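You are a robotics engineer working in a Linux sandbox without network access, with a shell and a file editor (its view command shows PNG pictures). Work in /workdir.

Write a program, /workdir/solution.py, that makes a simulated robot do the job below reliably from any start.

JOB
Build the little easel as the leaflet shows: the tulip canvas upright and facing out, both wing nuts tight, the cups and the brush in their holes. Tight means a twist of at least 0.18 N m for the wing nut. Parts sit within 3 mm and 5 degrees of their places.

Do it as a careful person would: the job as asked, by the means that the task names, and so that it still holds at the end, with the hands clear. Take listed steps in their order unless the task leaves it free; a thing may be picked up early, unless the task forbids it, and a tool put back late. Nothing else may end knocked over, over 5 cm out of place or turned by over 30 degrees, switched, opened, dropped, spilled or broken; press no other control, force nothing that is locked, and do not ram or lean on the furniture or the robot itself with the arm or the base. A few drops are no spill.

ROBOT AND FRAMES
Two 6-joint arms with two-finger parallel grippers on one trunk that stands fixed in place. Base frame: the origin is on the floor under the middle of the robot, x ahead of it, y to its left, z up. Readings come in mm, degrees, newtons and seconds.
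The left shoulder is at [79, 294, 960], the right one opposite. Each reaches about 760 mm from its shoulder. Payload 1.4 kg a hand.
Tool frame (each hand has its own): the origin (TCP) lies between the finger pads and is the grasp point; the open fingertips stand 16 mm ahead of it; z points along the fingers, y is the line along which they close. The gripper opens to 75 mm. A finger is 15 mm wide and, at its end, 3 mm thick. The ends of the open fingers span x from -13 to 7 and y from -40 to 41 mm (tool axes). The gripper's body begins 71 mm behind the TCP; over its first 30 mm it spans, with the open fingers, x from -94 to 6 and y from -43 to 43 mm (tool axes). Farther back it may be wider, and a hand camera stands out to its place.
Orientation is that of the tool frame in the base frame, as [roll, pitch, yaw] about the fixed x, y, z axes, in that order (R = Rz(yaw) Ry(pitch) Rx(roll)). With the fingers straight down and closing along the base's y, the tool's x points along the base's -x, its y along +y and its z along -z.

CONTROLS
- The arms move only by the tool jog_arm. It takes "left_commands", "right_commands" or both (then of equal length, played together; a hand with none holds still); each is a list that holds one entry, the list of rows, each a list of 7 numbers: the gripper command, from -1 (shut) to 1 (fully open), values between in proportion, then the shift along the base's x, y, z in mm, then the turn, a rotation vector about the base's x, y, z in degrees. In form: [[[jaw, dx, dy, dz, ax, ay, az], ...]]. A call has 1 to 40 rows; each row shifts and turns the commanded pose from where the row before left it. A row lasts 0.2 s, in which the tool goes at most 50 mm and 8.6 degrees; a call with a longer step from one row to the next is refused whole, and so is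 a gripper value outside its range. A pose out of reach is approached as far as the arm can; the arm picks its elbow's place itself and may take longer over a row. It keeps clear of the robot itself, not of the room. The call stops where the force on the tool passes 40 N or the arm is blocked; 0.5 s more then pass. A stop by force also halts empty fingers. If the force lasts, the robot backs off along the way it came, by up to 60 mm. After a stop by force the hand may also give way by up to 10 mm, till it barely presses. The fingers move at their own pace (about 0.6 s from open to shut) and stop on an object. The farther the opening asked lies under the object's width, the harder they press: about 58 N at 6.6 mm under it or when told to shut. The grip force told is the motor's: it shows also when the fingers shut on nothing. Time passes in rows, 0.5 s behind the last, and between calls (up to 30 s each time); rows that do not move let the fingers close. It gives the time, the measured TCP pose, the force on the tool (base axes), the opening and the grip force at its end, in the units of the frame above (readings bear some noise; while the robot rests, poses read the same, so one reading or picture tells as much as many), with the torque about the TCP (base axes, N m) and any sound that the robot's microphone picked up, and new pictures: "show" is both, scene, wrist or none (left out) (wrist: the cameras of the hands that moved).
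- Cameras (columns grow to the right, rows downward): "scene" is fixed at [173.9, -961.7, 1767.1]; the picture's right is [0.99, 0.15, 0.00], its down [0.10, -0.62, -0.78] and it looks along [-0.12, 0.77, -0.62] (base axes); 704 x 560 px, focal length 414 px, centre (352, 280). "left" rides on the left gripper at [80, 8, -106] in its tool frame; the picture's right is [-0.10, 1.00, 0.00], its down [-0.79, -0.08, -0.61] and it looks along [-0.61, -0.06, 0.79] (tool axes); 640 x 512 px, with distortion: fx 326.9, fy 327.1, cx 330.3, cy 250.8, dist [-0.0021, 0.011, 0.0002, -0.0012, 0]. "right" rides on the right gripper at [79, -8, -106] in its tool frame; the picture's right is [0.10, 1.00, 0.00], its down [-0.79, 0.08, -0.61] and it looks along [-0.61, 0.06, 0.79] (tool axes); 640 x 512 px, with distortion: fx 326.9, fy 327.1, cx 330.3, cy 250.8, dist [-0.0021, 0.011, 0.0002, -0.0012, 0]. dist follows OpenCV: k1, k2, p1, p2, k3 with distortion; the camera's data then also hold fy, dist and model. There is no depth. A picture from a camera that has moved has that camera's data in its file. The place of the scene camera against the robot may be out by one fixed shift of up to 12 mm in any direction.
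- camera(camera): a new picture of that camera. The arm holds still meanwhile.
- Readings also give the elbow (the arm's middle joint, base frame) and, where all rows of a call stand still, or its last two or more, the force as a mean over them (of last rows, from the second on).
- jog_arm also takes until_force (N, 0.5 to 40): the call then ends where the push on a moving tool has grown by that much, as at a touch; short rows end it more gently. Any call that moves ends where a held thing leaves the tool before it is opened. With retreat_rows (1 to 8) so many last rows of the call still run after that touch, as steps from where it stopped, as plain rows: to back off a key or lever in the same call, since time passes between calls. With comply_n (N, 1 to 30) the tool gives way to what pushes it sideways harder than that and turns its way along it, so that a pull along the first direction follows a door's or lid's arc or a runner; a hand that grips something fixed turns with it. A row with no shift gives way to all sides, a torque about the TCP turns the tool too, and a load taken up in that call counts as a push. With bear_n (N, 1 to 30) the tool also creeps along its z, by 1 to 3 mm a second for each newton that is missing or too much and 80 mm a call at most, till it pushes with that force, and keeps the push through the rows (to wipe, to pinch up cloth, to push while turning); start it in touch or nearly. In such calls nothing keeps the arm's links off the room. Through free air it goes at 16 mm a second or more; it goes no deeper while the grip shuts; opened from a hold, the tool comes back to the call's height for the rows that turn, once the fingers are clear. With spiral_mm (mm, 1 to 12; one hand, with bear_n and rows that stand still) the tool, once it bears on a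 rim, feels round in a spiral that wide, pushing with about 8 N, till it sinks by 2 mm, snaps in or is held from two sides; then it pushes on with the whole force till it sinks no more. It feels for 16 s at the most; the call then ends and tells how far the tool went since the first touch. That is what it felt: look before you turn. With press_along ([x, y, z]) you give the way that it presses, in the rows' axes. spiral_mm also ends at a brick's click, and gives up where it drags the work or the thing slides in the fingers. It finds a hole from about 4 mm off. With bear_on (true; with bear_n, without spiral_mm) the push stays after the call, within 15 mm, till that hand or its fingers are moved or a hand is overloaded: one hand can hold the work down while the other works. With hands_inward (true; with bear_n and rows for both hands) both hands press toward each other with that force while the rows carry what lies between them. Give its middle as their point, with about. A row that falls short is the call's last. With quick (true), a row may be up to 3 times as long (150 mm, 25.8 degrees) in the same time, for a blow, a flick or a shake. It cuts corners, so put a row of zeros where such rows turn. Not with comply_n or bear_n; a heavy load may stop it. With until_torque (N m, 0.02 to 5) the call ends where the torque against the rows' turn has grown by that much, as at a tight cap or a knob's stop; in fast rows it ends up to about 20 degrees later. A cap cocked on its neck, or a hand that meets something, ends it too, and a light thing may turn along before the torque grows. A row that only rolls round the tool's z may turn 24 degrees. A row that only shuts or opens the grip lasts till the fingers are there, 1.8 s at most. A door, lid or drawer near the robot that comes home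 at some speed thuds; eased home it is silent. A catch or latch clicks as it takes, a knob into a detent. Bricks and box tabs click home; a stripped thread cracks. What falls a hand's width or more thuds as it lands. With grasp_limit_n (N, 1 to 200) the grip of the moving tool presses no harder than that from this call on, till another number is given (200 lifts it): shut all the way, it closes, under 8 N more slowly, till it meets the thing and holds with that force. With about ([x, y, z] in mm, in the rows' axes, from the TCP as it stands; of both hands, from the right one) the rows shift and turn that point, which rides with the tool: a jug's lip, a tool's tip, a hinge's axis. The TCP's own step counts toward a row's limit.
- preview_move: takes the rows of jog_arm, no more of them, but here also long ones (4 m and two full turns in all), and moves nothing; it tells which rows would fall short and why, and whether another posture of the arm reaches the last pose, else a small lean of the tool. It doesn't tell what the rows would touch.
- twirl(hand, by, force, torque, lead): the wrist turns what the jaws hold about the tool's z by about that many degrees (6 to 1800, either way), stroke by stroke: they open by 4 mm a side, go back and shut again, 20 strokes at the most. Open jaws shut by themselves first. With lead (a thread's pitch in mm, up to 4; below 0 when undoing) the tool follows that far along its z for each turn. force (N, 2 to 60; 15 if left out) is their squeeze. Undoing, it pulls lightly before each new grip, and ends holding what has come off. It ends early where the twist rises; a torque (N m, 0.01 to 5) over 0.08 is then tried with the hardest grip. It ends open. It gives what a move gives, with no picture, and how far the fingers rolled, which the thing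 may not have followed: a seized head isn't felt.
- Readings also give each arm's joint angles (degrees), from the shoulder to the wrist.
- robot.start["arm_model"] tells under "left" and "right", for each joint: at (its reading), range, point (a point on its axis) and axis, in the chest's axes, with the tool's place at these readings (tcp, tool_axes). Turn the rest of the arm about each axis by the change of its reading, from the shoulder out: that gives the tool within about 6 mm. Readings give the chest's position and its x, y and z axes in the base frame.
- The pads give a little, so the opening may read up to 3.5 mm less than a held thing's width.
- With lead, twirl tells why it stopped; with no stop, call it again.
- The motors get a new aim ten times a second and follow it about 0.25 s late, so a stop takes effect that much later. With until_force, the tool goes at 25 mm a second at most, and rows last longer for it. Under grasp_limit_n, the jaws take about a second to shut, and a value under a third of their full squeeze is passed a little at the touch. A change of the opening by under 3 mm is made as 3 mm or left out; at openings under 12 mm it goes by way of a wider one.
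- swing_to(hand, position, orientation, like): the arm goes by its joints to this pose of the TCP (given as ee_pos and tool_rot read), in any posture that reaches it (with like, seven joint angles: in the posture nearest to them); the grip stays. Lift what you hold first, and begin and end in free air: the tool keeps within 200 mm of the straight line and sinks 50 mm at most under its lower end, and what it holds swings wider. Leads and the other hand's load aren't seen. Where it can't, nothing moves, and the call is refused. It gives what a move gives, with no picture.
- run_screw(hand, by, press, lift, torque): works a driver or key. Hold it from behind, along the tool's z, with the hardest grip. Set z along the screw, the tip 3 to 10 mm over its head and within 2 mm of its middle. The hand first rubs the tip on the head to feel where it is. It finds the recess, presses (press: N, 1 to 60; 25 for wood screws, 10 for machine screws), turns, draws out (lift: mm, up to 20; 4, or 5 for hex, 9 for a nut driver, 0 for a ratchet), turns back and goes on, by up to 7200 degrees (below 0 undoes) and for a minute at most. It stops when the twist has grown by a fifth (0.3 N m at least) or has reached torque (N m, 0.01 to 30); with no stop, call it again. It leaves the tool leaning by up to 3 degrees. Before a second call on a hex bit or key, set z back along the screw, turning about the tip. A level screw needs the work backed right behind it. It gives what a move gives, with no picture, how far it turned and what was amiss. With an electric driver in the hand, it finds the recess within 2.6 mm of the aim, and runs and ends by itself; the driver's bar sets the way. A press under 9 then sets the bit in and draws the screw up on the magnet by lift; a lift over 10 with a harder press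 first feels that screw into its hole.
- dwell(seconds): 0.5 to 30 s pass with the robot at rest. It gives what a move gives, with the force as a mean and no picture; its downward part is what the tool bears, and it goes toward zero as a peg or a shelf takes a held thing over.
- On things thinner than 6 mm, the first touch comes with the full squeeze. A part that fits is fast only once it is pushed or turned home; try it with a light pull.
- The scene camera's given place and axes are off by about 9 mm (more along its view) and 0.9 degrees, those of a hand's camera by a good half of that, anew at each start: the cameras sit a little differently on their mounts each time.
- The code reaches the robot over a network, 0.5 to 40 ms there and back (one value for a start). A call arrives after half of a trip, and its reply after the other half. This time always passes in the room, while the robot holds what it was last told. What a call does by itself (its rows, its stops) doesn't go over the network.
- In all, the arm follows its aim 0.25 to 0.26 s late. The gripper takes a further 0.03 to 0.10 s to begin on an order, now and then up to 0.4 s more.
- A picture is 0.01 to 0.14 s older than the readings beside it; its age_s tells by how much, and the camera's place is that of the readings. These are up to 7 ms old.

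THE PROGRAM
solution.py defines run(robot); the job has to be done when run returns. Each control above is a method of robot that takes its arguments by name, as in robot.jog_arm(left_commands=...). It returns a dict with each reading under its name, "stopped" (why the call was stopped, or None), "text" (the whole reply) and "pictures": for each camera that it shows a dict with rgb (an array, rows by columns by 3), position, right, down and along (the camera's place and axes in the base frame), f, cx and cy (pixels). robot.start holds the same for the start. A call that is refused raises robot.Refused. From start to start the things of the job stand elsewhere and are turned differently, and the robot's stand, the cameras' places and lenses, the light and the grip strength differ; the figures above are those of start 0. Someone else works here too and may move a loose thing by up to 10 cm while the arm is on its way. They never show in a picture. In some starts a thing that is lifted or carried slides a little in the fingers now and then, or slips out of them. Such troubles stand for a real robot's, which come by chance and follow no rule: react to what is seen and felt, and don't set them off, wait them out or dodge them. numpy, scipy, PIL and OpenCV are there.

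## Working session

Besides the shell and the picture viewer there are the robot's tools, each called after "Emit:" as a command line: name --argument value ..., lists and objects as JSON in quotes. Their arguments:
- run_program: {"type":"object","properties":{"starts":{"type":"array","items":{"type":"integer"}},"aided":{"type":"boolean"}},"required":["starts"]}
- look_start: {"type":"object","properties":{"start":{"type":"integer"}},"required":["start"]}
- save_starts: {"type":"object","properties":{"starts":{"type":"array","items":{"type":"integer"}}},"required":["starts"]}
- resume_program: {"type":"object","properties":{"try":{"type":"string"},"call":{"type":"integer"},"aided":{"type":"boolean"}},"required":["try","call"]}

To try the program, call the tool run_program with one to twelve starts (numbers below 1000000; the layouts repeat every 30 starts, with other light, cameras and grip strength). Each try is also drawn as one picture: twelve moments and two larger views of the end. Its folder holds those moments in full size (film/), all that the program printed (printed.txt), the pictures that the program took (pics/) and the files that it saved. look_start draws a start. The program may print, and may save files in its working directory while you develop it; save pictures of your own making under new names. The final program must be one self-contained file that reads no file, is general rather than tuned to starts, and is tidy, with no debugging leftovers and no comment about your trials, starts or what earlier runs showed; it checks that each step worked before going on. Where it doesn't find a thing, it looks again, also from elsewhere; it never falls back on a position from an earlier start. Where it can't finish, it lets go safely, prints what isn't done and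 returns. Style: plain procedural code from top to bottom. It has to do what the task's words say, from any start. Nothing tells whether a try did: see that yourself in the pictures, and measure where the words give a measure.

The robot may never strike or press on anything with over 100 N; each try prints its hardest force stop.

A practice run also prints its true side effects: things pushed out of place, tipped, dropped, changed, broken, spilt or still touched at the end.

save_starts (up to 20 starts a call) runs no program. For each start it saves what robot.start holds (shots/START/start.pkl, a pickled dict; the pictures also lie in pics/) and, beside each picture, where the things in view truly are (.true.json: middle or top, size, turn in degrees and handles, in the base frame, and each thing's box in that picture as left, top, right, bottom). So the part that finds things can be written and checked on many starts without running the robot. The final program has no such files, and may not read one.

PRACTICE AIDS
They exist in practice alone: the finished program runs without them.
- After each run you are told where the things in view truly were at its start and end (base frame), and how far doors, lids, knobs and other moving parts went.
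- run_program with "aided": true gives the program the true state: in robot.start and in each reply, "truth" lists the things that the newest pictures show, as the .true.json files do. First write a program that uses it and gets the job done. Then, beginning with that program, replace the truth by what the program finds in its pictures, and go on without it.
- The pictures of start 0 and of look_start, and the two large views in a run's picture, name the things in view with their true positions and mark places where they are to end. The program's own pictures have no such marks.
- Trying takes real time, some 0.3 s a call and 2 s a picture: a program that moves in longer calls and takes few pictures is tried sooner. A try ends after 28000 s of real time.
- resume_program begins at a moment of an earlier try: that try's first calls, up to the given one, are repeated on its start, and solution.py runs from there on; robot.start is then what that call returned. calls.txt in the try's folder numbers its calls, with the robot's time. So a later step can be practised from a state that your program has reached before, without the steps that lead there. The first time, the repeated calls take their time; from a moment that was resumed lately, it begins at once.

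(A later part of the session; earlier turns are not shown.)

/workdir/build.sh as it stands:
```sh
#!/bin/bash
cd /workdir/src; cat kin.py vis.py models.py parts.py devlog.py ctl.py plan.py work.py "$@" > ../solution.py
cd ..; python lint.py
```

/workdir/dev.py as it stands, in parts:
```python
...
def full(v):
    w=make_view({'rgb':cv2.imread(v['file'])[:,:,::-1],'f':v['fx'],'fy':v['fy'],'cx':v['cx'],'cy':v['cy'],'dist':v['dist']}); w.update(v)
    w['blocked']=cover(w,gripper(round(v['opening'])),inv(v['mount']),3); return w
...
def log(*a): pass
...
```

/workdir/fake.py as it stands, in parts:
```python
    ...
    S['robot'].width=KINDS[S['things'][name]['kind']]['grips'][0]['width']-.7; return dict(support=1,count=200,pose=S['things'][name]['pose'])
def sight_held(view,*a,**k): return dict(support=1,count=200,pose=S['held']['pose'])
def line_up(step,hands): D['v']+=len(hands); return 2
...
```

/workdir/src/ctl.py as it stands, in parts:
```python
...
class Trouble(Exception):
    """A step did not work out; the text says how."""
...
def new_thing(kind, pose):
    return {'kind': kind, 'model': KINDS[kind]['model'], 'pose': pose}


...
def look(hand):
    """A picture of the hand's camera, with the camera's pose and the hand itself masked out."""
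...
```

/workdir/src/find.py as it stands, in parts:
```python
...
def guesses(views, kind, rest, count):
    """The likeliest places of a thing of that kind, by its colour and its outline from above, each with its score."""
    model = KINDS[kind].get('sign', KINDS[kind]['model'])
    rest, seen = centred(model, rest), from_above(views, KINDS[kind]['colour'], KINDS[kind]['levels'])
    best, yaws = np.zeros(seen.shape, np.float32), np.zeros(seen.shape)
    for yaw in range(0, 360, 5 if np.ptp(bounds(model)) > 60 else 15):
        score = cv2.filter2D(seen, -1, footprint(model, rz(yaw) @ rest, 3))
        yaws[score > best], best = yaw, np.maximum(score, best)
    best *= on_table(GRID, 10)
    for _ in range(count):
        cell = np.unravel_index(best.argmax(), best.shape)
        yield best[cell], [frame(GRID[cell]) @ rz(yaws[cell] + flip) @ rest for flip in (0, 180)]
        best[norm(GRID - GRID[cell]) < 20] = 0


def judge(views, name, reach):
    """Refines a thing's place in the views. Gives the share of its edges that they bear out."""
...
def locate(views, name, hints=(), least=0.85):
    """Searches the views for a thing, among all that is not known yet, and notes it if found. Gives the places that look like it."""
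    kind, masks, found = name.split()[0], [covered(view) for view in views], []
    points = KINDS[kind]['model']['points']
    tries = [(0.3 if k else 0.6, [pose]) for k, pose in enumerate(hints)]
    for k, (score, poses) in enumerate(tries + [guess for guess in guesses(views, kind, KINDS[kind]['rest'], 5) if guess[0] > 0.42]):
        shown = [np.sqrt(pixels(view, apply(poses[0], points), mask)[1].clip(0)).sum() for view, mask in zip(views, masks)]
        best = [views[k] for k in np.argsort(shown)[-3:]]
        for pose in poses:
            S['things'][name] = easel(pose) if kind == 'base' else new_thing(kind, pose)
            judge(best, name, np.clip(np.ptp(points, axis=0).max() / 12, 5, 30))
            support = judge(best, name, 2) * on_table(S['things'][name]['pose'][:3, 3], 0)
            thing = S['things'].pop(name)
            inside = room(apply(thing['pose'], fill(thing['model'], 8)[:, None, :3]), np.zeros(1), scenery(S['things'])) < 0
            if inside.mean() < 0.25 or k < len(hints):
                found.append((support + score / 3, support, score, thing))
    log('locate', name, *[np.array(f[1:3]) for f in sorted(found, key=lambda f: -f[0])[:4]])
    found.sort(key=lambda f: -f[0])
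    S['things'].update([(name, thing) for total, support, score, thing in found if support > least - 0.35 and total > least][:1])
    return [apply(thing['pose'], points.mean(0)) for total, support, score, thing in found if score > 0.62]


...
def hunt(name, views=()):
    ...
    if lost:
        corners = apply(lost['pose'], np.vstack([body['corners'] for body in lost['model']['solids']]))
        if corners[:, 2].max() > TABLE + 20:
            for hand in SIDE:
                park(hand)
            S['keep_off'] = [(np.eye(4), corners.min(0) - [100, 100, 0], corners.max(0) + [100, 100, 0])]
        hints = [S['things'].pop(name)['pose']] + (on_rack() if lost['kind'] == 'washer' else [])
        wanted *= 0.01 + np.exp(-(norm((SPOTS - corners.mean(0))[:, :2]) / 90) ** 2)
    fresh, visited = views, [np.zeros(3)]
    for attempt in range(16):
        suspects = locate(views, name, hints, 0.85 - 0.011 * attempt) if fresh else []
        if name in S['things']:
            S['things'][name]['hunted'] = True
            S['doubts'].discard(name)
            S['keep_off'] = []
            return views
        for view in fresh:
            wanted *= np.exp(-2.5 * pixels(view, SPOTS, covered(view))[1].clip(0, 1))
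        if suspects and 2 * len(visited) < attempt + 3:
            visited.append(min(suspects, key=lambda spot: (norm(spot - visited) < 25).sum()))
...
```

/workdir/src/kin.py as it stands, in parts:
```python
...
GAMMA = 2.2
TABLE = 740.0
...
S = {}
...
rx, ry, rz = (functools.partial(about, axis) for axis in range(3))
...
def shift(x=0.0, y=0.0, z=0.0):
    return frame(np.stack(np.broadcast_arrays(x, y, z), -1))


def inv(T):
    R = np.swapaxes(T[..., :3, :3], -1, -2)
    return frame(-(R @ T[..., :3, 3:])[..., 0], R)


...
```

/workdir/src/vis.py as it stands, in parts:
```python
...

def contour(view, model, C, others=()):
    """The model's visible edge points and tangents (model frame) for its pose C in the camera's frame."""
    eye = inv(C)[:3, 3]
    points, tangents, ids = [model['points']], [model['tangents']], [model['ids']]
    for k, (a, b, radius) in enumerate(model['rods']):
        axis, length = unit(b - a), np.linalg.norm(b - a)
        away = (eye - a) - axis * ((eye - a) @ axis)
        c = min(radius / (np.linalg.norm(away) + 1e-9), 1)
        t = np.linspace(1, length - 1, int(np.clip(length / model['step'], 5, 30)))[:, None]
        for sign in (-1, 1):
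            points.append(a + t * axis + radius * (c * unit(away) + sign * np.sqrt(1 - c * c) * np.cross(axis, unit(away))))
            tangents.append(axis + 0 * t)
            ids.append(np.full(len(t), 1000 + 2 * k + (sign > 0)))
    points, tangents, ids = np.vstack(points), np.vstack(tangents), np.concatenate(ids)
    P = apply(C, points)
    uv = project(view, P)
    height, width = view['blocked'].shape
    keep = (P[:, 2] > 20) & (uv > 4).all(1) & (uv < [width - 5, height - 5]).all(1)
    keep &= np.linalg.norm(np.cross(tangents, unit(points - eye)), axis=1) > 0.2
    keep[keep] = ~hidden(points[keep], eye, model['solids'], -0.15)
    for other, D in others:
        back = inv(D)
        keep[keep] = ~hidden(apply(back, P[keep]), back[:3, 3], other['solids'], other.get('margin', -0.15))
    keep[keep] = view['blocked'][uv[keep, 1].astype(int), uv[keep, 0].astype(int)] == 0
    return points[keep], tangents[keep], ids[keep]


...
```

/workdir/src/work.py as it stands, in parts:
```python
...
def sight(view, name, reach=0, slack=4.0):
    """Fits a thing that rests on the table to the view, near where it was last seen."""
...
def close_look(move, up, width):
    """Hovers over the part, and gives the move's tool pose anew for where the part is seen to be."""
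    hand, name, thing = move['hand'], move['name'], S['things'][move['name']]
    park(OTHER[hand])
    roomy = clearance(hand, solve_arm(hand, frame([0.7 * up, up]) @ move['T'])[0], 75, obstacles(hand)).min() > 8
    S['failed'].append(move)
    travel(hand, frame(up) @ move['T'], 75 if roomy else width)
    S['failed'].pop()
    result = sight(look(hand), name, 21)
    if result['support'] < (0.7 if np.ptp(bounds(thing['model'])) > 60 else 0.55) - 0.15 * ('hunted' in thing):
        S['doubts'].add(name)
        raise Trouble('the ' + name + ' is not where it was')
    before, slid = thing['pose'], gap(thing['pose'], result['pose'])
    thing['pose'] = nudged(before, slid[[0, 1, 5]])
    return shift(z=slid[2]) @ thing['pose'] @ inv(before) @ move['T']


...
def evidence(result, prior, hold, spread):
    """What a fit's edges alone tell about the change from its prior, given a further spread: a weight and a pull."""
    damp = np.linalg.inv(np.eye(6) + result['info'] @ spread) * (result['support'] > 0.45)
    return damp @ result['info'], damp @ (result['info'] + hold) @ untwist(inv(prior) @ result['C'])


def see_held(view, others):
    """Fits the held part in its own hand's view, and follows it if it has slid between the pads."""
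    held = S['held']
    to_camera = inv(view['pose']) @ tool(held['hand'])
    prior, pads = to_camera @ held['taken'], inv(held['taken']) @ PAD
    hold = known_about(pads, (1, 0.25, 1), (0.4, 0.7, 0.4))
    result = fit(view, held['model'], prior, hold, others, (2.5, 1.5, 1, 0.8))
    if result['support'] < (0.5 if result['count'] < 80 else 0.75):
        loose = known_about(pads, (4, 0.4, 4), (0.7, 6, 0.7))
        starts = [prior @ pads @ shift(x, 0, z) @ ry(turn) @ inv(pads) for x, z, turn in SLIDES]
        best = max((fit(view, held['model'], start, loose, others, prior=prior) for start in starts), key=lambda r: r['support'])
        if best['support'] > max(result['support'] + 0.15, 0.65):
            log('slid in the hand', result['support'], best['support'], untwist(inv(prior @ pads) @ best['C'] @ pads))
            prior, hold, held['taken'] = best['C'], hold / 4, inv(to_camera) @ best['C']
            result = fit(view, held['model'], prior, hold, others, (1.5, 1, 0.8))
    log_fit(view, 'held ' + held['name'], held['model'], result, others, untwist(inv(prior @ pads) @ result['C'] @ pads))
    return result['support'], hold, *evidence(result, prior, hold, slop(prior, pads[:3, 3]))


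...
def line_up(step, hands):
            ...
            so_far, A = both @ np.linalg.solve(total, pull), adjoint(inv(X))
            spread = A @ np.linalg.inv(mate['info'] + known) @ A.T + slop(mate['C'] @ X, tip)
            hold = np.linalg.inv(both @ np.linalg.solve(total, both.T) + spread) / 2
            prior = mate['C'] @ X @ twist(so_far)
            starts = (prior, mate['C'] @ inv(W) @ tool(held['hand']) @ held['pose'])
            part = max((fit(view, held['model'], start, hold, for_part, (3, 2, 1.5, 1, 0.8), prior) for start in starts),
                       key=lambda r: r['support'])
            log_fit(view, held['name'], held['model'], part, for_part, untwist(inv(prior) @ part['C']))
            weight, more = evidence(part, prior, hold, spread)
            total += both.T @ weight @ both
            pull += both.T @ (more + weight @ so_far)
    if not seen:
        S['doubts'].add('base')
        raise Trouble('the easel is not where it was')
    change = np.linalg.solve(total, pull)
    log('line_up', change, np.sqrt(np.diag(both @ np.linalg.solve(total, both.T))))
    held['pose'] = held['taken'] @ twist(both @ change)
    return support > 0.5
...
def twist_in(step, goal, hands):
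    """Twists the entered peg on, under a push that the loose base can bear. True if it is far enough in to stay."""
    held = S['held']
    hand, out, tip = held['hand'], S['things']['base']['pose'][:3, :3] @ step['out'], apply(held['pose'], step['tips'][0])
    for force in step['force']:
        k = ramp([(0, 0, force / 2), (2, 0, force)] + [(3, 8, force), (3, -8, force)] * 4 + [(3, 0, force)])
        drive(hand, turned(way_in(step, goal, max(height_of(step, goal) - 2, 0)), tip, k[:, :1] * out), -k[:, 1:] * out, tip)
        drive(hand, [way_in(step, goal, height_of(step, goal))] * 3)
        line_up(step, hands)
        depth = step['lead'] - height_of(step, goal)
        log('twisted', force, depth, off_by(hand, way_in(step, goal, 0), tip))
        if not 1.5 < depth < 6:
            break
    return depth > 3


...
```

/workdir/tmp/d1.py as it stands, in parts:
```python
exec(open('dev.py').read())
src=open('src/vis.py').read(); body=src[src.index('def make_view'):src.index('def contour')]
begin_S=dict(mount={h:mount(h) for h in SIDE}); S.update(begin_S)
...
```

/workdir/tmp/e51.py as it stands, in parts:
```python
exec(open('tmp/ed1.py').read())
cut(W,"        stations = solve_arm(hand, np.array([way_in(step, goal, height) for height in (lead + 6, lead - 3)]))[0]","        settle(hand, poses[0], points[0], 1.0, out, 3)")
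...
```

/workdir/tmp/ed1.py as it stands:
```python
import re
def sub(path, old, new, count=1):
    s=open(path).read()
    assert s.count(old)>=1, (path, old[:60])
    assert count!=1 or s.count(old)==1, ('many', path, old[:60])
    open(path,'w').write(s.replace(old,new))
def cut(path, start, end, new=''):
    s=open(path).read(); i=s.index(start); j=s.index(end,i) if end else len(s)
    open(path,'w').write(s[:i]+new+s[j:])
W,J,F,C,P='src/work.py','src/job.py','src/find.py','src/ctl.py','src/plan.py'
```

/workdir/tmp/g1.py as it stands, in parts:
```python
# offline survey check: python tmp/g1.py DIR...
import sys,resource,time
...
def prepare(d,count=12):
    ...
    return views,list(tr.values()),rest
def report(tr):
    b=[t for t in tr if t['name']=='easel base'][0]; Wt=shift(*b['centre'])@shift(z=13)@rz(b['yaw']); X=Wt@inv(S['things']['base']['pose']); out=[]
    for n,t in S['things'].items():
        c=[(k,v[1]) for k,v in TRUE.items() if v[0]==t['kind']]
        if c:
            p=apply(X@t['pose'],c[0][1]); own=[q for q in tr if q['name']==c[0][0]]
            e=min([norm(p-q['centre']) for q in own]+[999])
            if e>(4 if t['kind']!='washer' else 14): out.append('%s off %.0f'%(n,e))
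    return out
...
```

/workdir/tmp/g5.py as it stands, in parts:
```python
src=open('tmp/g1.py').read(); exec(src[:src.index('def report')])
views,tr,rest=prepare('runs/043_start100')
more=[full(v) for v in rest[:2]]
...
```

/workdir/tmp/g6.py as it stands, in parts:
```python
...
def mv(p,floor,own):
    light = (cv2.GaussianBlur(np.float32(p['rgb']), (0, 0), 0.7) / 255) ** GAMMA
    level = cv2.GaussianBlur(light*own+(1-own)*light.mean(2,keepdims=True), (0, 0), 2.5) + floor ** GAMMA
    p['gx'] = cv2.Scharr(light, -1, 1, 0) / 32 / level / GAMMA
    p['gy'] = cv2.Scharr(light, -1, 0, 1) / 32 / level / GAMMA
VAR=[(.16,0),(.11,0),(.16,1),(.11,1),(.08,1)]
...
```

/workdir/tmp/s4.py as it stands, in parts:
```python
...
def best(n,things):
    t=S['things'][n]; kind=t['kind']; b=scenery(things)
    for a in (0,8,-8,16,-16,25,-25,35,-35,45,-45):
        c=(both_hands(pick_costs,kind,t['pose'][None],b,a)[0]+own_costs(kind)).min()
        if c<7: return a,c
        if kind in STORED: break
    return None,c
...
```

```bash
cd /workdir && cat > tmp/g7.py <<'E'
src=open('tmp/g1.py').read(); exec(src[:src.index('def report')])
s=open('tmp/g6.py').read(); exec(s[s.index('def mv'):s.index('res=')])
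views,tr,rest=prepare('runs/043_start100')
more=[full(v) for v in rest[:2]]
for var in VAR:
  for v in views[-1:]+more:
    mv(v,*var); out=[]
    for yaw in range(0,180,30):
        S['things']['nut']=new_thing('nut',shift(170,121,TABLE)@rz(yaw)); judge([v],'nut',14); out.append(judge([v],'nut',2))
    print(var,v['n'],np.array(out))
E
OMP_NUM_THREADS=1 python tmp/g7.py
```

```text
(0.16, 0) 43 [0.33 0.3  0.28 0.28 0.33 0.33]
(0.16, 0) 46 [0.33 0.34 0.33 0.21 0.21 0.19]
(0.16, 0) 48 [0.14 0.16 0.16 0.38 0.37 0.14]
(0.11, 0) 43 [0.42 0.4  0.33 0.35 0.37 0.35]
(0.11, 0) 46 [0.34 0.36 0.3  0.24 0.23 0.34]
(0.11, 0) 48 [0.28 0.22 0.26 0.53 0.54 0.34]
(0.16, 1) 43 [0.3  0.28 0.28 0.26 0.28 0.3 ]
(0.16, 1) 46 [0.36 0.33 0.19 0.19 0.22 0.22]
(0.16, 1) 48 [0.13 0.14 0.15 0.36 0.35 0.13]
(0.11, 1) 43 [0.38 0.4  0.33 0.38 0.39 0.38]
(0.11, 1) 46 [0.27 0.36 0.23 0.26 0.3  0.33]
(0.11, 1) 48 [0.24 0.15 0.22 0.53 0.51 0.52]
(0.08, 1) 43 [0.48 0.47 0.29 0.41 0.47 0.46]
(0.08, 1) 46 [0.32 0.37 0.37 0.36 0.3  0.35]
(0.08, 1) 48 [0.38 0.25 0.26 0.58 0.57 0.58]
```

```bash
cd /workdir && python - <<'E'
s=open('tmp/g6.py').read()
new='''def mv(p,floor,w):
    rgb=cv2.GaussianBlur(np.float32(p['rgb']), (0, 0), 0.7)
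    light = (rgb / 255) ** GAMMA
    level = cv2.GaussianBlur(light.mean(2), (0, 0), 2.5)[...,None] + floor ** GAMMA
    logs=np.log(rgb+15); tint=w*(logs[...,:1]-logs[...,1:2]), w*(logs[...,2:]-logs[...,1:2])
    tint=np.dstack(tint)
    p['gx'] = np.dstack([cv2.Scharr(light, -1, 1, 0) / 32 / level / GAMMA,cv2.Scharr(tint, -1, 1, 0) / 32])
    p['gy'] = np.dstack([cv2.Scharr(light, -1, 0, 1) / 32 / level / GAMMA,cv2.Scharr(tint, -1, 0, 1) / 32])
VAR=[(.16,0),(.16,1),(.12,1),(.16,2),(.12,2)]
'''
open('tmp/g6.py','w').write(s[:s.index('def mv')]+new+s[s.index('res='):])
E
export OMP_NUM_THREADS=1; python tmp/g7.py > tmp/o1.txt & python tmp/g6.py; wait; cat tmp/o1.txt
```

```text
('nut', np.False_) 34 pos10 [0.24 0.22 0.22 0.22 0.23] pos50 [0.64 0.69 0.69 0.71 0.71] neg90 [0.24 0.24 0.22 0.2  0.23] shift [0.58 0.98 0.88 1.07 1.12]
('nut', np.True_) 2 pos10 [0.8  0.88 0.88 0.83 0.88] pos50 [0.82 0.88 0.9  0.84 0.88] neg90 [0.16 0.16 0.2  0.2  0.22] shift [0.21 0.82 0.72 0.78 0.82]
('peg', np.False_) 58 pos10 [0.7  0.78 0.79 0.81 0.8 ] pos50 [0.82 0.9  0.9  0.91 0.92] neg90 [0.23 0.24 0.25 0.25 0.26] shift [0.59 0.58 0.54 0.68 0.66]
('peg', np.True_) 1 pos10 [0.83 0.88 0.87 0.91 0.89] pos50 [0.83 0.88 0.87 0.91 0.89] neg90 [0.21 0.23 0.23 0.22 0.17] shift [1.17 0.37 0.6  0.38 0.13]
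('washer', np.False_) 19 pos10 [0.77 0.84 0.83 0.87 0.88] pos50 [0.89 0.91 0.92 0.91 0.91] neg90 [0.3  0.28 0.28 0.28 0.28] shift [0.55 0.55 0.51 0.5  0.5 ]
(0.16, 0) 43 [0.33 0.3  0.28 0.28 0.33 0.33]
(0.16, 0) 46 [0.33 0.34 0.33 0.21 0.21 0.19]
(0.16, 0) 48 [0.14 0.16 0.16 0.38 0.37 0.14]
(0.16, 1) 43 [0.42 0.43 0.29 0.37 0.4  0.39]
(0.16, 1) 46 [0.62 0.63 0.62 0.63 0.62 0.64]
(0.16, 1) 48 [0.21 0.24 0.18 0.68 0.68 0.68]
(0.12, 1) 43 [0.45 0.44 0.24 0.42 0.44 0.43]
(0.12, 1) 46 [0.5  0.63 0.54 0.35 0.19 0.33]
(0.12, 1) 48 [0.23 0.14 0.27 0.69 0.69 0.7 ]
(0.16, 2) 43 [0.41 0.39 0.36 0.39 0.38 0.41]
(0.16, 2) 46 [0.65 0.5  0.48 0.66 0.65 0.65]
(0.16, 2) 48 [0.24 0.36 0.3  0.71 0.7  0.69]
(0.12, 2) 43 [0.42 0.39 0.39 0.43 0.44 0.45]
(0.12, 2) 46 [0.69 0.57 0.38 0.38 0.68 0.29]
(0.12, 2) 48 [0.3  0.19 0.29 0.69 0.69 0.71]
```

```bash
cd /workdir && cat > tmp/e52.py <<'E'
exec(open('tmp/ed1.py').read())
V='src/vis.py'
sub(V,"def contour(",'''def tinted(view):
    """The view with the edges of colour added, which still show where shade leaves little contrast."""
    level = np.log(cv2.GaussianBlur(np.float32(view['rgb']), (0, 0), 0.7) + 15)
    tint = level[..., ::2] - level[..., 1:2]
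    return dict(view, **{key: np.dstack([view[key], cv2.Scharr(tint, -1, *way) / 32]) for key, way in (('gx', (1, 0)), ('gy', (0, 1)))})


def contour(''')
sub(W,"result = sight(look(hand), name, 21)","result = sight(tinted(look(hand)), name, 21)")
sub(F,"best = [views[k] for k in np.argsort(shown)[-3:]]","best = [tinted(views[k]) for k in np.argsort(shown)[-3:]]")
sub(F,"@ rest for flip in (0, 180)]","@ rest for flip in ((0, 60, 120) if kind == 'nut' else (0, 180))]")
sub(F,'''    fresh, visited = views, [np.zeros(3)]
    for attempt in range(16):
        suspects = locate(views, name, hints, 0.85 - 0.011 * attempt) if fresh else []
''','''    fresh, suspects, visited = views, [], [np.zeros(3)]
    for attempt in range(16):
        for some in ([views, fresh][:1 + (len(views) > len(fresh))] if fresh else []):
            suspects = (locate(some, name, hints, 0.85 - 0.011 * attempt) if name not in S['things'] else []) + suspects
''')
# peg
sub(W,"    return depth > 3\n","    return depth > 4.8\n")
sub(W,"            prior, hold, held['taken'] = best['C'], hold / 4, inv(to_camera) @ best['C']\n","            prior, hold = best['C'], hold / 4\n            held.update(taken=inv(to_camera) @ prior, slid=True)\n")
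sub(W,'''            weight, more = evidence(part, prior, hold, spread)
''','''            if 'slid' in held and part['support'] < 0.58:
                raise Trouble('the ' + held['name'] + ' has slid in the fingers')
            weight, more = evidence(part, prior, hold, spread)
''')
E
python tmp/e52.py && ./build.sh find.py job.py && export OMP_NUM_THREADS=1 && (python tmp/g1.py runs/043_start100 runs/043_start102 runs/043_start107 runs/043_start110 runs/043_start116 > tmp/o1.txt 2>&1 & python tmp/g1.py runs/043_start118 runs/043_start119 runs/043_start91 runs/043_start95 runs/043_start98; wait; cat tmp/o1.txt) | cut -c1-230
```

```text
043_start118 missing [] ['ledge off 4', 'cup 1 off 5', 'cup 2 off 5'] [ 136. -478.  816.  732.] 53s 337MB
     lea0.75/0.61 led0.91/1.36 rac0.69/1.27 cla0.94/1.58 upr0.76/1.21 upr0.69/1.41 cro0.95/1.31 sta0.92/1.09 cup0.95/1.24 cup0.88/1.35 peg0.72/1.11 peg0.68/1.14 nut0.70/1.12 nut0.60/1.15
    frame [-1.   -1.04] -0.78
043_start119 missing [] [] [ 230. -480.  858.  726.] 52s 460MB
     lea0.85/0.66 led0.86/1.11 rac0.74/1.24 cla0.70/1.07 upr0.77/1.07 upr0.67/1.27 cro0.85/1.41 sta0.93/0.89 cup0.89/1.35 cup0.80/1.27 peg0.82/1.27 peg0.76/1.35 nut0.74/1.04 nut0.66/1.18
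    frame [-1.17 -1.17] -0.26
043_start91 missing ['leaflet', 'ledge'] ['cup 1 off 4'] [ 230. -678.  858.  518.] 48s 466MB
     lea0.31/0.58 led0.26/0.79 rac0.67/1.21 cla0.92/1.48 upr0.74/1.35 upr0.69/1.29 cro0.93/1.48 sta0.92/0.95 cup0.88/1.29 cup0.87/1.33 peg0.80/1.19 peg0.79/1.10 nut0.56/1.30 nut0.63/1.06
    frame [-0.65 -0.9 ] -0.34
043_start95 missing [] [] [ 136. -432.  822.  766.] 49s 468MB
     lea0.82/0.57 led0.98/1.30 rac0.66/1.26 cla0.98/1.59 upr0.79/1.56 upr0.76/1.07 cro0.94/1.30 sta0.94/1.20 cup0.90/0.98 cup0.81/1.22 peg0.77/1.31 peg0.71/1.03 nut0.74/1.06 nut0.55/1.03
    frame [ 0.44 -1.5 ] -0.25
043_start98 missing [] [] [ 228. -578.  858.  634.] 51s 468MB
     lea0.88/0.70 led0.83/0.98 rac0.70/1.10 cla0.92/1.52 upr0.76/1.33 upr0.76/1.26 cro0.97/1.13 sta0.94/0.93 cup0.91/1.21 cup0.84/1.23 peg0.82/1.16 peg0.75/1.07 nut0.68/1.19 nut0.65/1.06
    frame [-0.78  1.16] 0.17
043_start100 missing ['nut 1', 'nut 2'] ['upright 1 off 5'] [ 136. -528.  820.  680.] 53s 335MB
     lea0.86/0.69 led0.83/1.26 rac0.69/1.23 cla0.89/1.14 upr0.77/1.37 upr0.68/1.43 cro0.90/1.22 sta0.90/0.85 cup0.84/1.32 cup0.85/1.27 peg0.82/1.34 peg0.81/1.11 nut0.58/0.76 nut0.58/0.76
    frame [-0.57 -2.07] 0.28
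043_start102 missing [] [] [ 180. -578.  858.  630.] 51s 463MB
     lea0.76/0.70 led0.84/1.23 rac0.70/1.25 cla0.90/1.49 upr0.77/1.24 upr0.79/1.13 cro0.90/1.44 sta0.92/1.05 cup0.93/1.48 cup0.89/1.31 peg0.80/1.10 peg0.74/1.24 nut0.64/1.15 nut0.60/0.83
    frame [-1.38 -0.5 ] -0.07
043_start107 missing [] [] [ 136. -776.  818.  422.] 50s 465MB
     lea0.83/0.72 led0.90/1.14 rac0.71/1.09 cla0.95/1.48 upr0.77/1.32 upr0.80/0.82 cro0.85/1.60 sta0.95/1.07 cup0.83/1.37 cup0.90/1.00 peg0.77/1.35 peg0.75/1.11 nut0.67/1.35 nut0.53/1.05
    frame [ 0.32 -0.09] 0.17
043_start110 missing [] [] [ 232. -692.  858.  518.] 51s 470MB
     lea0.93/0.63 led0.85/0.98 rac0.67/1.21 cla0.93/1.48 upr0.82/1.39 upr0.79/1.31 cro0.94/1.46 sta0.93/0.98 cup0.85/1.32 cup0.81/1.32 peg0.79/1.21 peg0.77/1.24 nut0.75/0.93 nut0.62/1.15
    frame [0.24 0.38] 0.2
043_start116 missing [] [] [ 278. -730.  858.  470.] 51s 470MB
     lea0.79/0.64 led0.83/1.04 rac0.70/1.08 cla0.95/1.18 upr0.76/1.19 upr0.78/1.06 cro0.94/1.31 sta0.91/0.73 cup0.86/1.40 cup0.86/1.31 peg0.82/1.08 peg0.77/1.17 nut0.77/0.95 nut0.58/0.90
    frame [1.49 1.03] -0.25
```

```bash
cd /workdir && export OMP_NUM_THREADS=1 && ./build.sh find.py job.py && cat tmp/smoke.py | cut -c1-200 | head -20; (timeout 500 python sim.py 20,8 2>&1 | cut -c1-400 > tmp/o1.txt & timeout 500 python sim.py 26,18,24 2>&1 | cut -c1-400; wait; cat tmp/o1.txt)
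```

```text
exec(open('/workdir/fake.py').read())
import glob
VERB[0]=True
def log(*a):
    if a[0]!='  settle': print(*[round(float(x),2) if isinstance(x,(float,np.floating)) else x for x in a])
f=sorted(glob.glob('runs/042_start23/state_4[45]*.pk'))[-1]; print(f)
s,now,extra=pickle.load(open(f,'rb')); S.clear(); S.update(s); S['robot']=Fake(now); S['now']=now; print(S['unchecked'])
real=see_nut
def see_nut(hand,name,sure=0.62): note_nut(name,S['things']['base']['pose']@S['things'][name]['seat']); return True
_sg=set_grip
def opening(hand): return 29.0
S['things'][S['unchecked']]['turned']=1500
n=[0]; _t=twist_on
def twist_on(hand): n[0]+=1; return _t(hand)+(0.03*(n[0]-32) if n[0]>32 else 0)
_send=send
def send(*a,**k):
    r=_send(*a,**k); S['now'].update(left_ft_torque=[0,0,.3],right_ft_torque=[0,0,.3]); return r
print(screw_down(S['unchecked'],STEPS[10]))
Traceback (most recent call last):
  File "/workdir/sim.py", line 49, in <module>
    if any(t["kind"]==STEPS[S['done']]['kind'] for t in S['things'].values()): finish_step()
                                                                               ~~~~~~~~~~~^^
  File "src/job.py", line 328, in finish_step
    work_on(any(troubles))
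    ~~~~~~~^^^^^^^^^^^^^^^
  File "src/job.py", line 315, in work_on
    S['prepared'] += PREPARATIONS[S['prepared']]()
                     ~~~~~~~~~~~~~~~~~~~~~~~~~~~^^
  File "src/job.py", line 173, in place_base
    carry_out(move)
    ~~~~~~~~~^^^^^^
  File "src/job.py", line 149, in carry_out
    pick(move)
    ~~~~^^^^^^
  File "src/work.py", line 455, in pick
    hand, up = move['hand'], grasp(move)
                             ~~~~~^^^^^^
  File "src/work.py", line 432, in grasp
    T = close_look(move, up, wide(thing['kind'], askew))
  File "src/work.py", line 403, in close_look
    result = sight(tinted(look(hand)), name, 21)
                   ~~~~~~^^^^^^^^^^^^
  File "src/vis.py", line 119, in tinted
    level = np.log(cv2.GaussianBlur(np.float32(view['rgb']), (0, 0), 0.7) + 15)
                                               ~~~~^^^^^^^
KeyError: 'rgb'
Traceback (most recent call last):
  File "/workdir/sim.py", line 49, in <module>
    if any(t["kind"]==STEPS[S['done']]['kind'] for t in S['things'].values()): finish_step()
                                                                               ~~~~~~~~~~~^^
  File "src/job.py", line 328, in finish_step
    work_on(any(troubles))
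    ~~~~~~~^^^^^^^^^^^^^^^
  File "src/job.py", line 315, in work_on
    S['prepared'] += PREPARATIONS[S['prepared']]()
                     ~~~~~~~~~~~~~~~~~~~~~~~~~~~^^
  File "src/job.py", line 173, in place_base
    carry_out(move)
    ~~~~~~~~~^^^^^^
  File "src/job.py", line 149, in carry_out
    pick(move)
    ~~~~^^^^^^
  File "src/work.py", line 455, in pick
    hand, up = move['hand'], grasp(move)
                             ~~~~~^^^^^^
  File "src/work.py", line 432, in grasp
    T = close_look(move, up, wide(thing['kind'], askew))
  File "src/work.py", line 403, in close_look
    result = sight(tinted(look(hand)), name, 21)
                   ~~~~~~^^^^^^^^^^^^
  File "src/vis.py", line 119, in tinted
    level = np.log(cv2.GaussianBlur(np.float32(view['rgb']), (0, 0), 0.7) + 15)
                                               ~~~~^^^^^^^
KeyError: 'rgb'
```

```bash
cd /workdir && export OMP_NUM_THREADS=1 && sed -i 's/^def sight_held/def tinted(v): return v\ndef sight_held/' fake.py && (timeout 560 python sim.py 20,8,21 2>&1 | cut -c1-420 > tmp/o1.txt & timeout 560 python sim.py 26,18,24 2>&1 | cut -c1-420; wait; cat tmp/o1.txt)
```

```text
26 (array([ 420., -137.]), -110) mv(cup 1 l 6) mv(peg 1 r 9) mv(peg 2 r 11) mv(nut 2 r 6) slide uprL2 uprL2 pegR6 pinch4/inf pegL5 pinchinf/2 ledR5 mv(canvas l 19 a10) canR3 mv(clamp l 8) claR2 croR2 wasR4 wasR7 nutR2 wrench5/1 nutR3 wrenchinf/1 cupL2 cupR2 bruR1 61s
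18 (array([ 405., -106.]), -100) mv(ledge r 8) mv(crossbar r 7) mv(cup 1 r 6) slide slide uprL2 uprL2 pegL5 pinch3/inf mv(peg 1 l 10) pegL5 pinchinf/3 ledR4 mv(canvas l 20 a10) canL4 claL4 croR2 wasR4 wasR7 nutR2 wrench1/1 nutR3 wrenchinf/1 cupR2 cupR3 bruR1 53s
24 (array([436., -65.]), -80) mv(clamp l 8) mv(upright 2 l 6) mv(cup 1 r 6) mv(nut 1 r 7) slide uprL2 uprL2 mv(peg 1 l 11) pegR5 pinch3/inf mv(peg 2 l 14) pegR6 pinchinf/4 mv(ledge r 9) ledL4 canL3 claL3 croR3 wasR5 wasR8 nutR2 wrench1/2 nutR2 wrenchinf/1 cupL2 cupR2 bruR1 67s
20 (array([421., -76.]), -90) mv(cup 1 l 6) mv(peg 1 r 10) slide mv(nut 2 r 15 a-35) uprL2 uprL1 pegR5 pinch4/inf mv(crossbar r 34) mv(canvas l 34 a3) mv(peg 2 l 21 a-35) pegR6 pinchinf/3 mv(ledge r 14 DRAG[-42.   6.]) mv(ledge r 15 a-16) ledL4 canL3 claL3 croR2 wasR4 wasR7 nutR2 wrench1/1 nutR2 wrenchinf/1 cupL2 cupR2 bruR1 81s
8 (array([420., -76.]), -100) mv(cup 1 l 6) mv(peg 2 l 9) mv(nut 1 r 6) mv(nut 2 r 6) slide slide uprL2 uprL2 pegL5 pinch3/inf mv(peg 1 r 10) pegR5 pinchinf/3 ledL7 mv(canvas l 14 a3) canR3 claL4 mv(crossbar r 9 DRAG[-93.  58.]) croR2 wasR4 wasR7 nutR2 wrench1/1 nutR2 wrenchinf/1 cupL2 cupR2 bruR1 74s
21 (array([420., -36.]), -90) slide slide uprL2 uprL3 pegL6 pinch4/inf mv(cup 1 r 24) mv(ledge r 21) mv(peg 2 r 10) pegL5 pinchinf/3 ledL5 canL2 claL3 croR2 wasR4 wasR7 nutR2 wrench1/2 nutL3 wrench3/1 cupR2 cupR5 bruR1 66s
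```

```bash
cd /workdir && ./build.sh find.py job.py && cp solution.py tmp/solution_045.py && python -c "import ast;ast.parse(open('solution.py').read());print('ok')" && grep -c "def tinted" solution.py && ls runs | tail -3
```

```text
ok
1
043_start95
043_start98
044_start0
```

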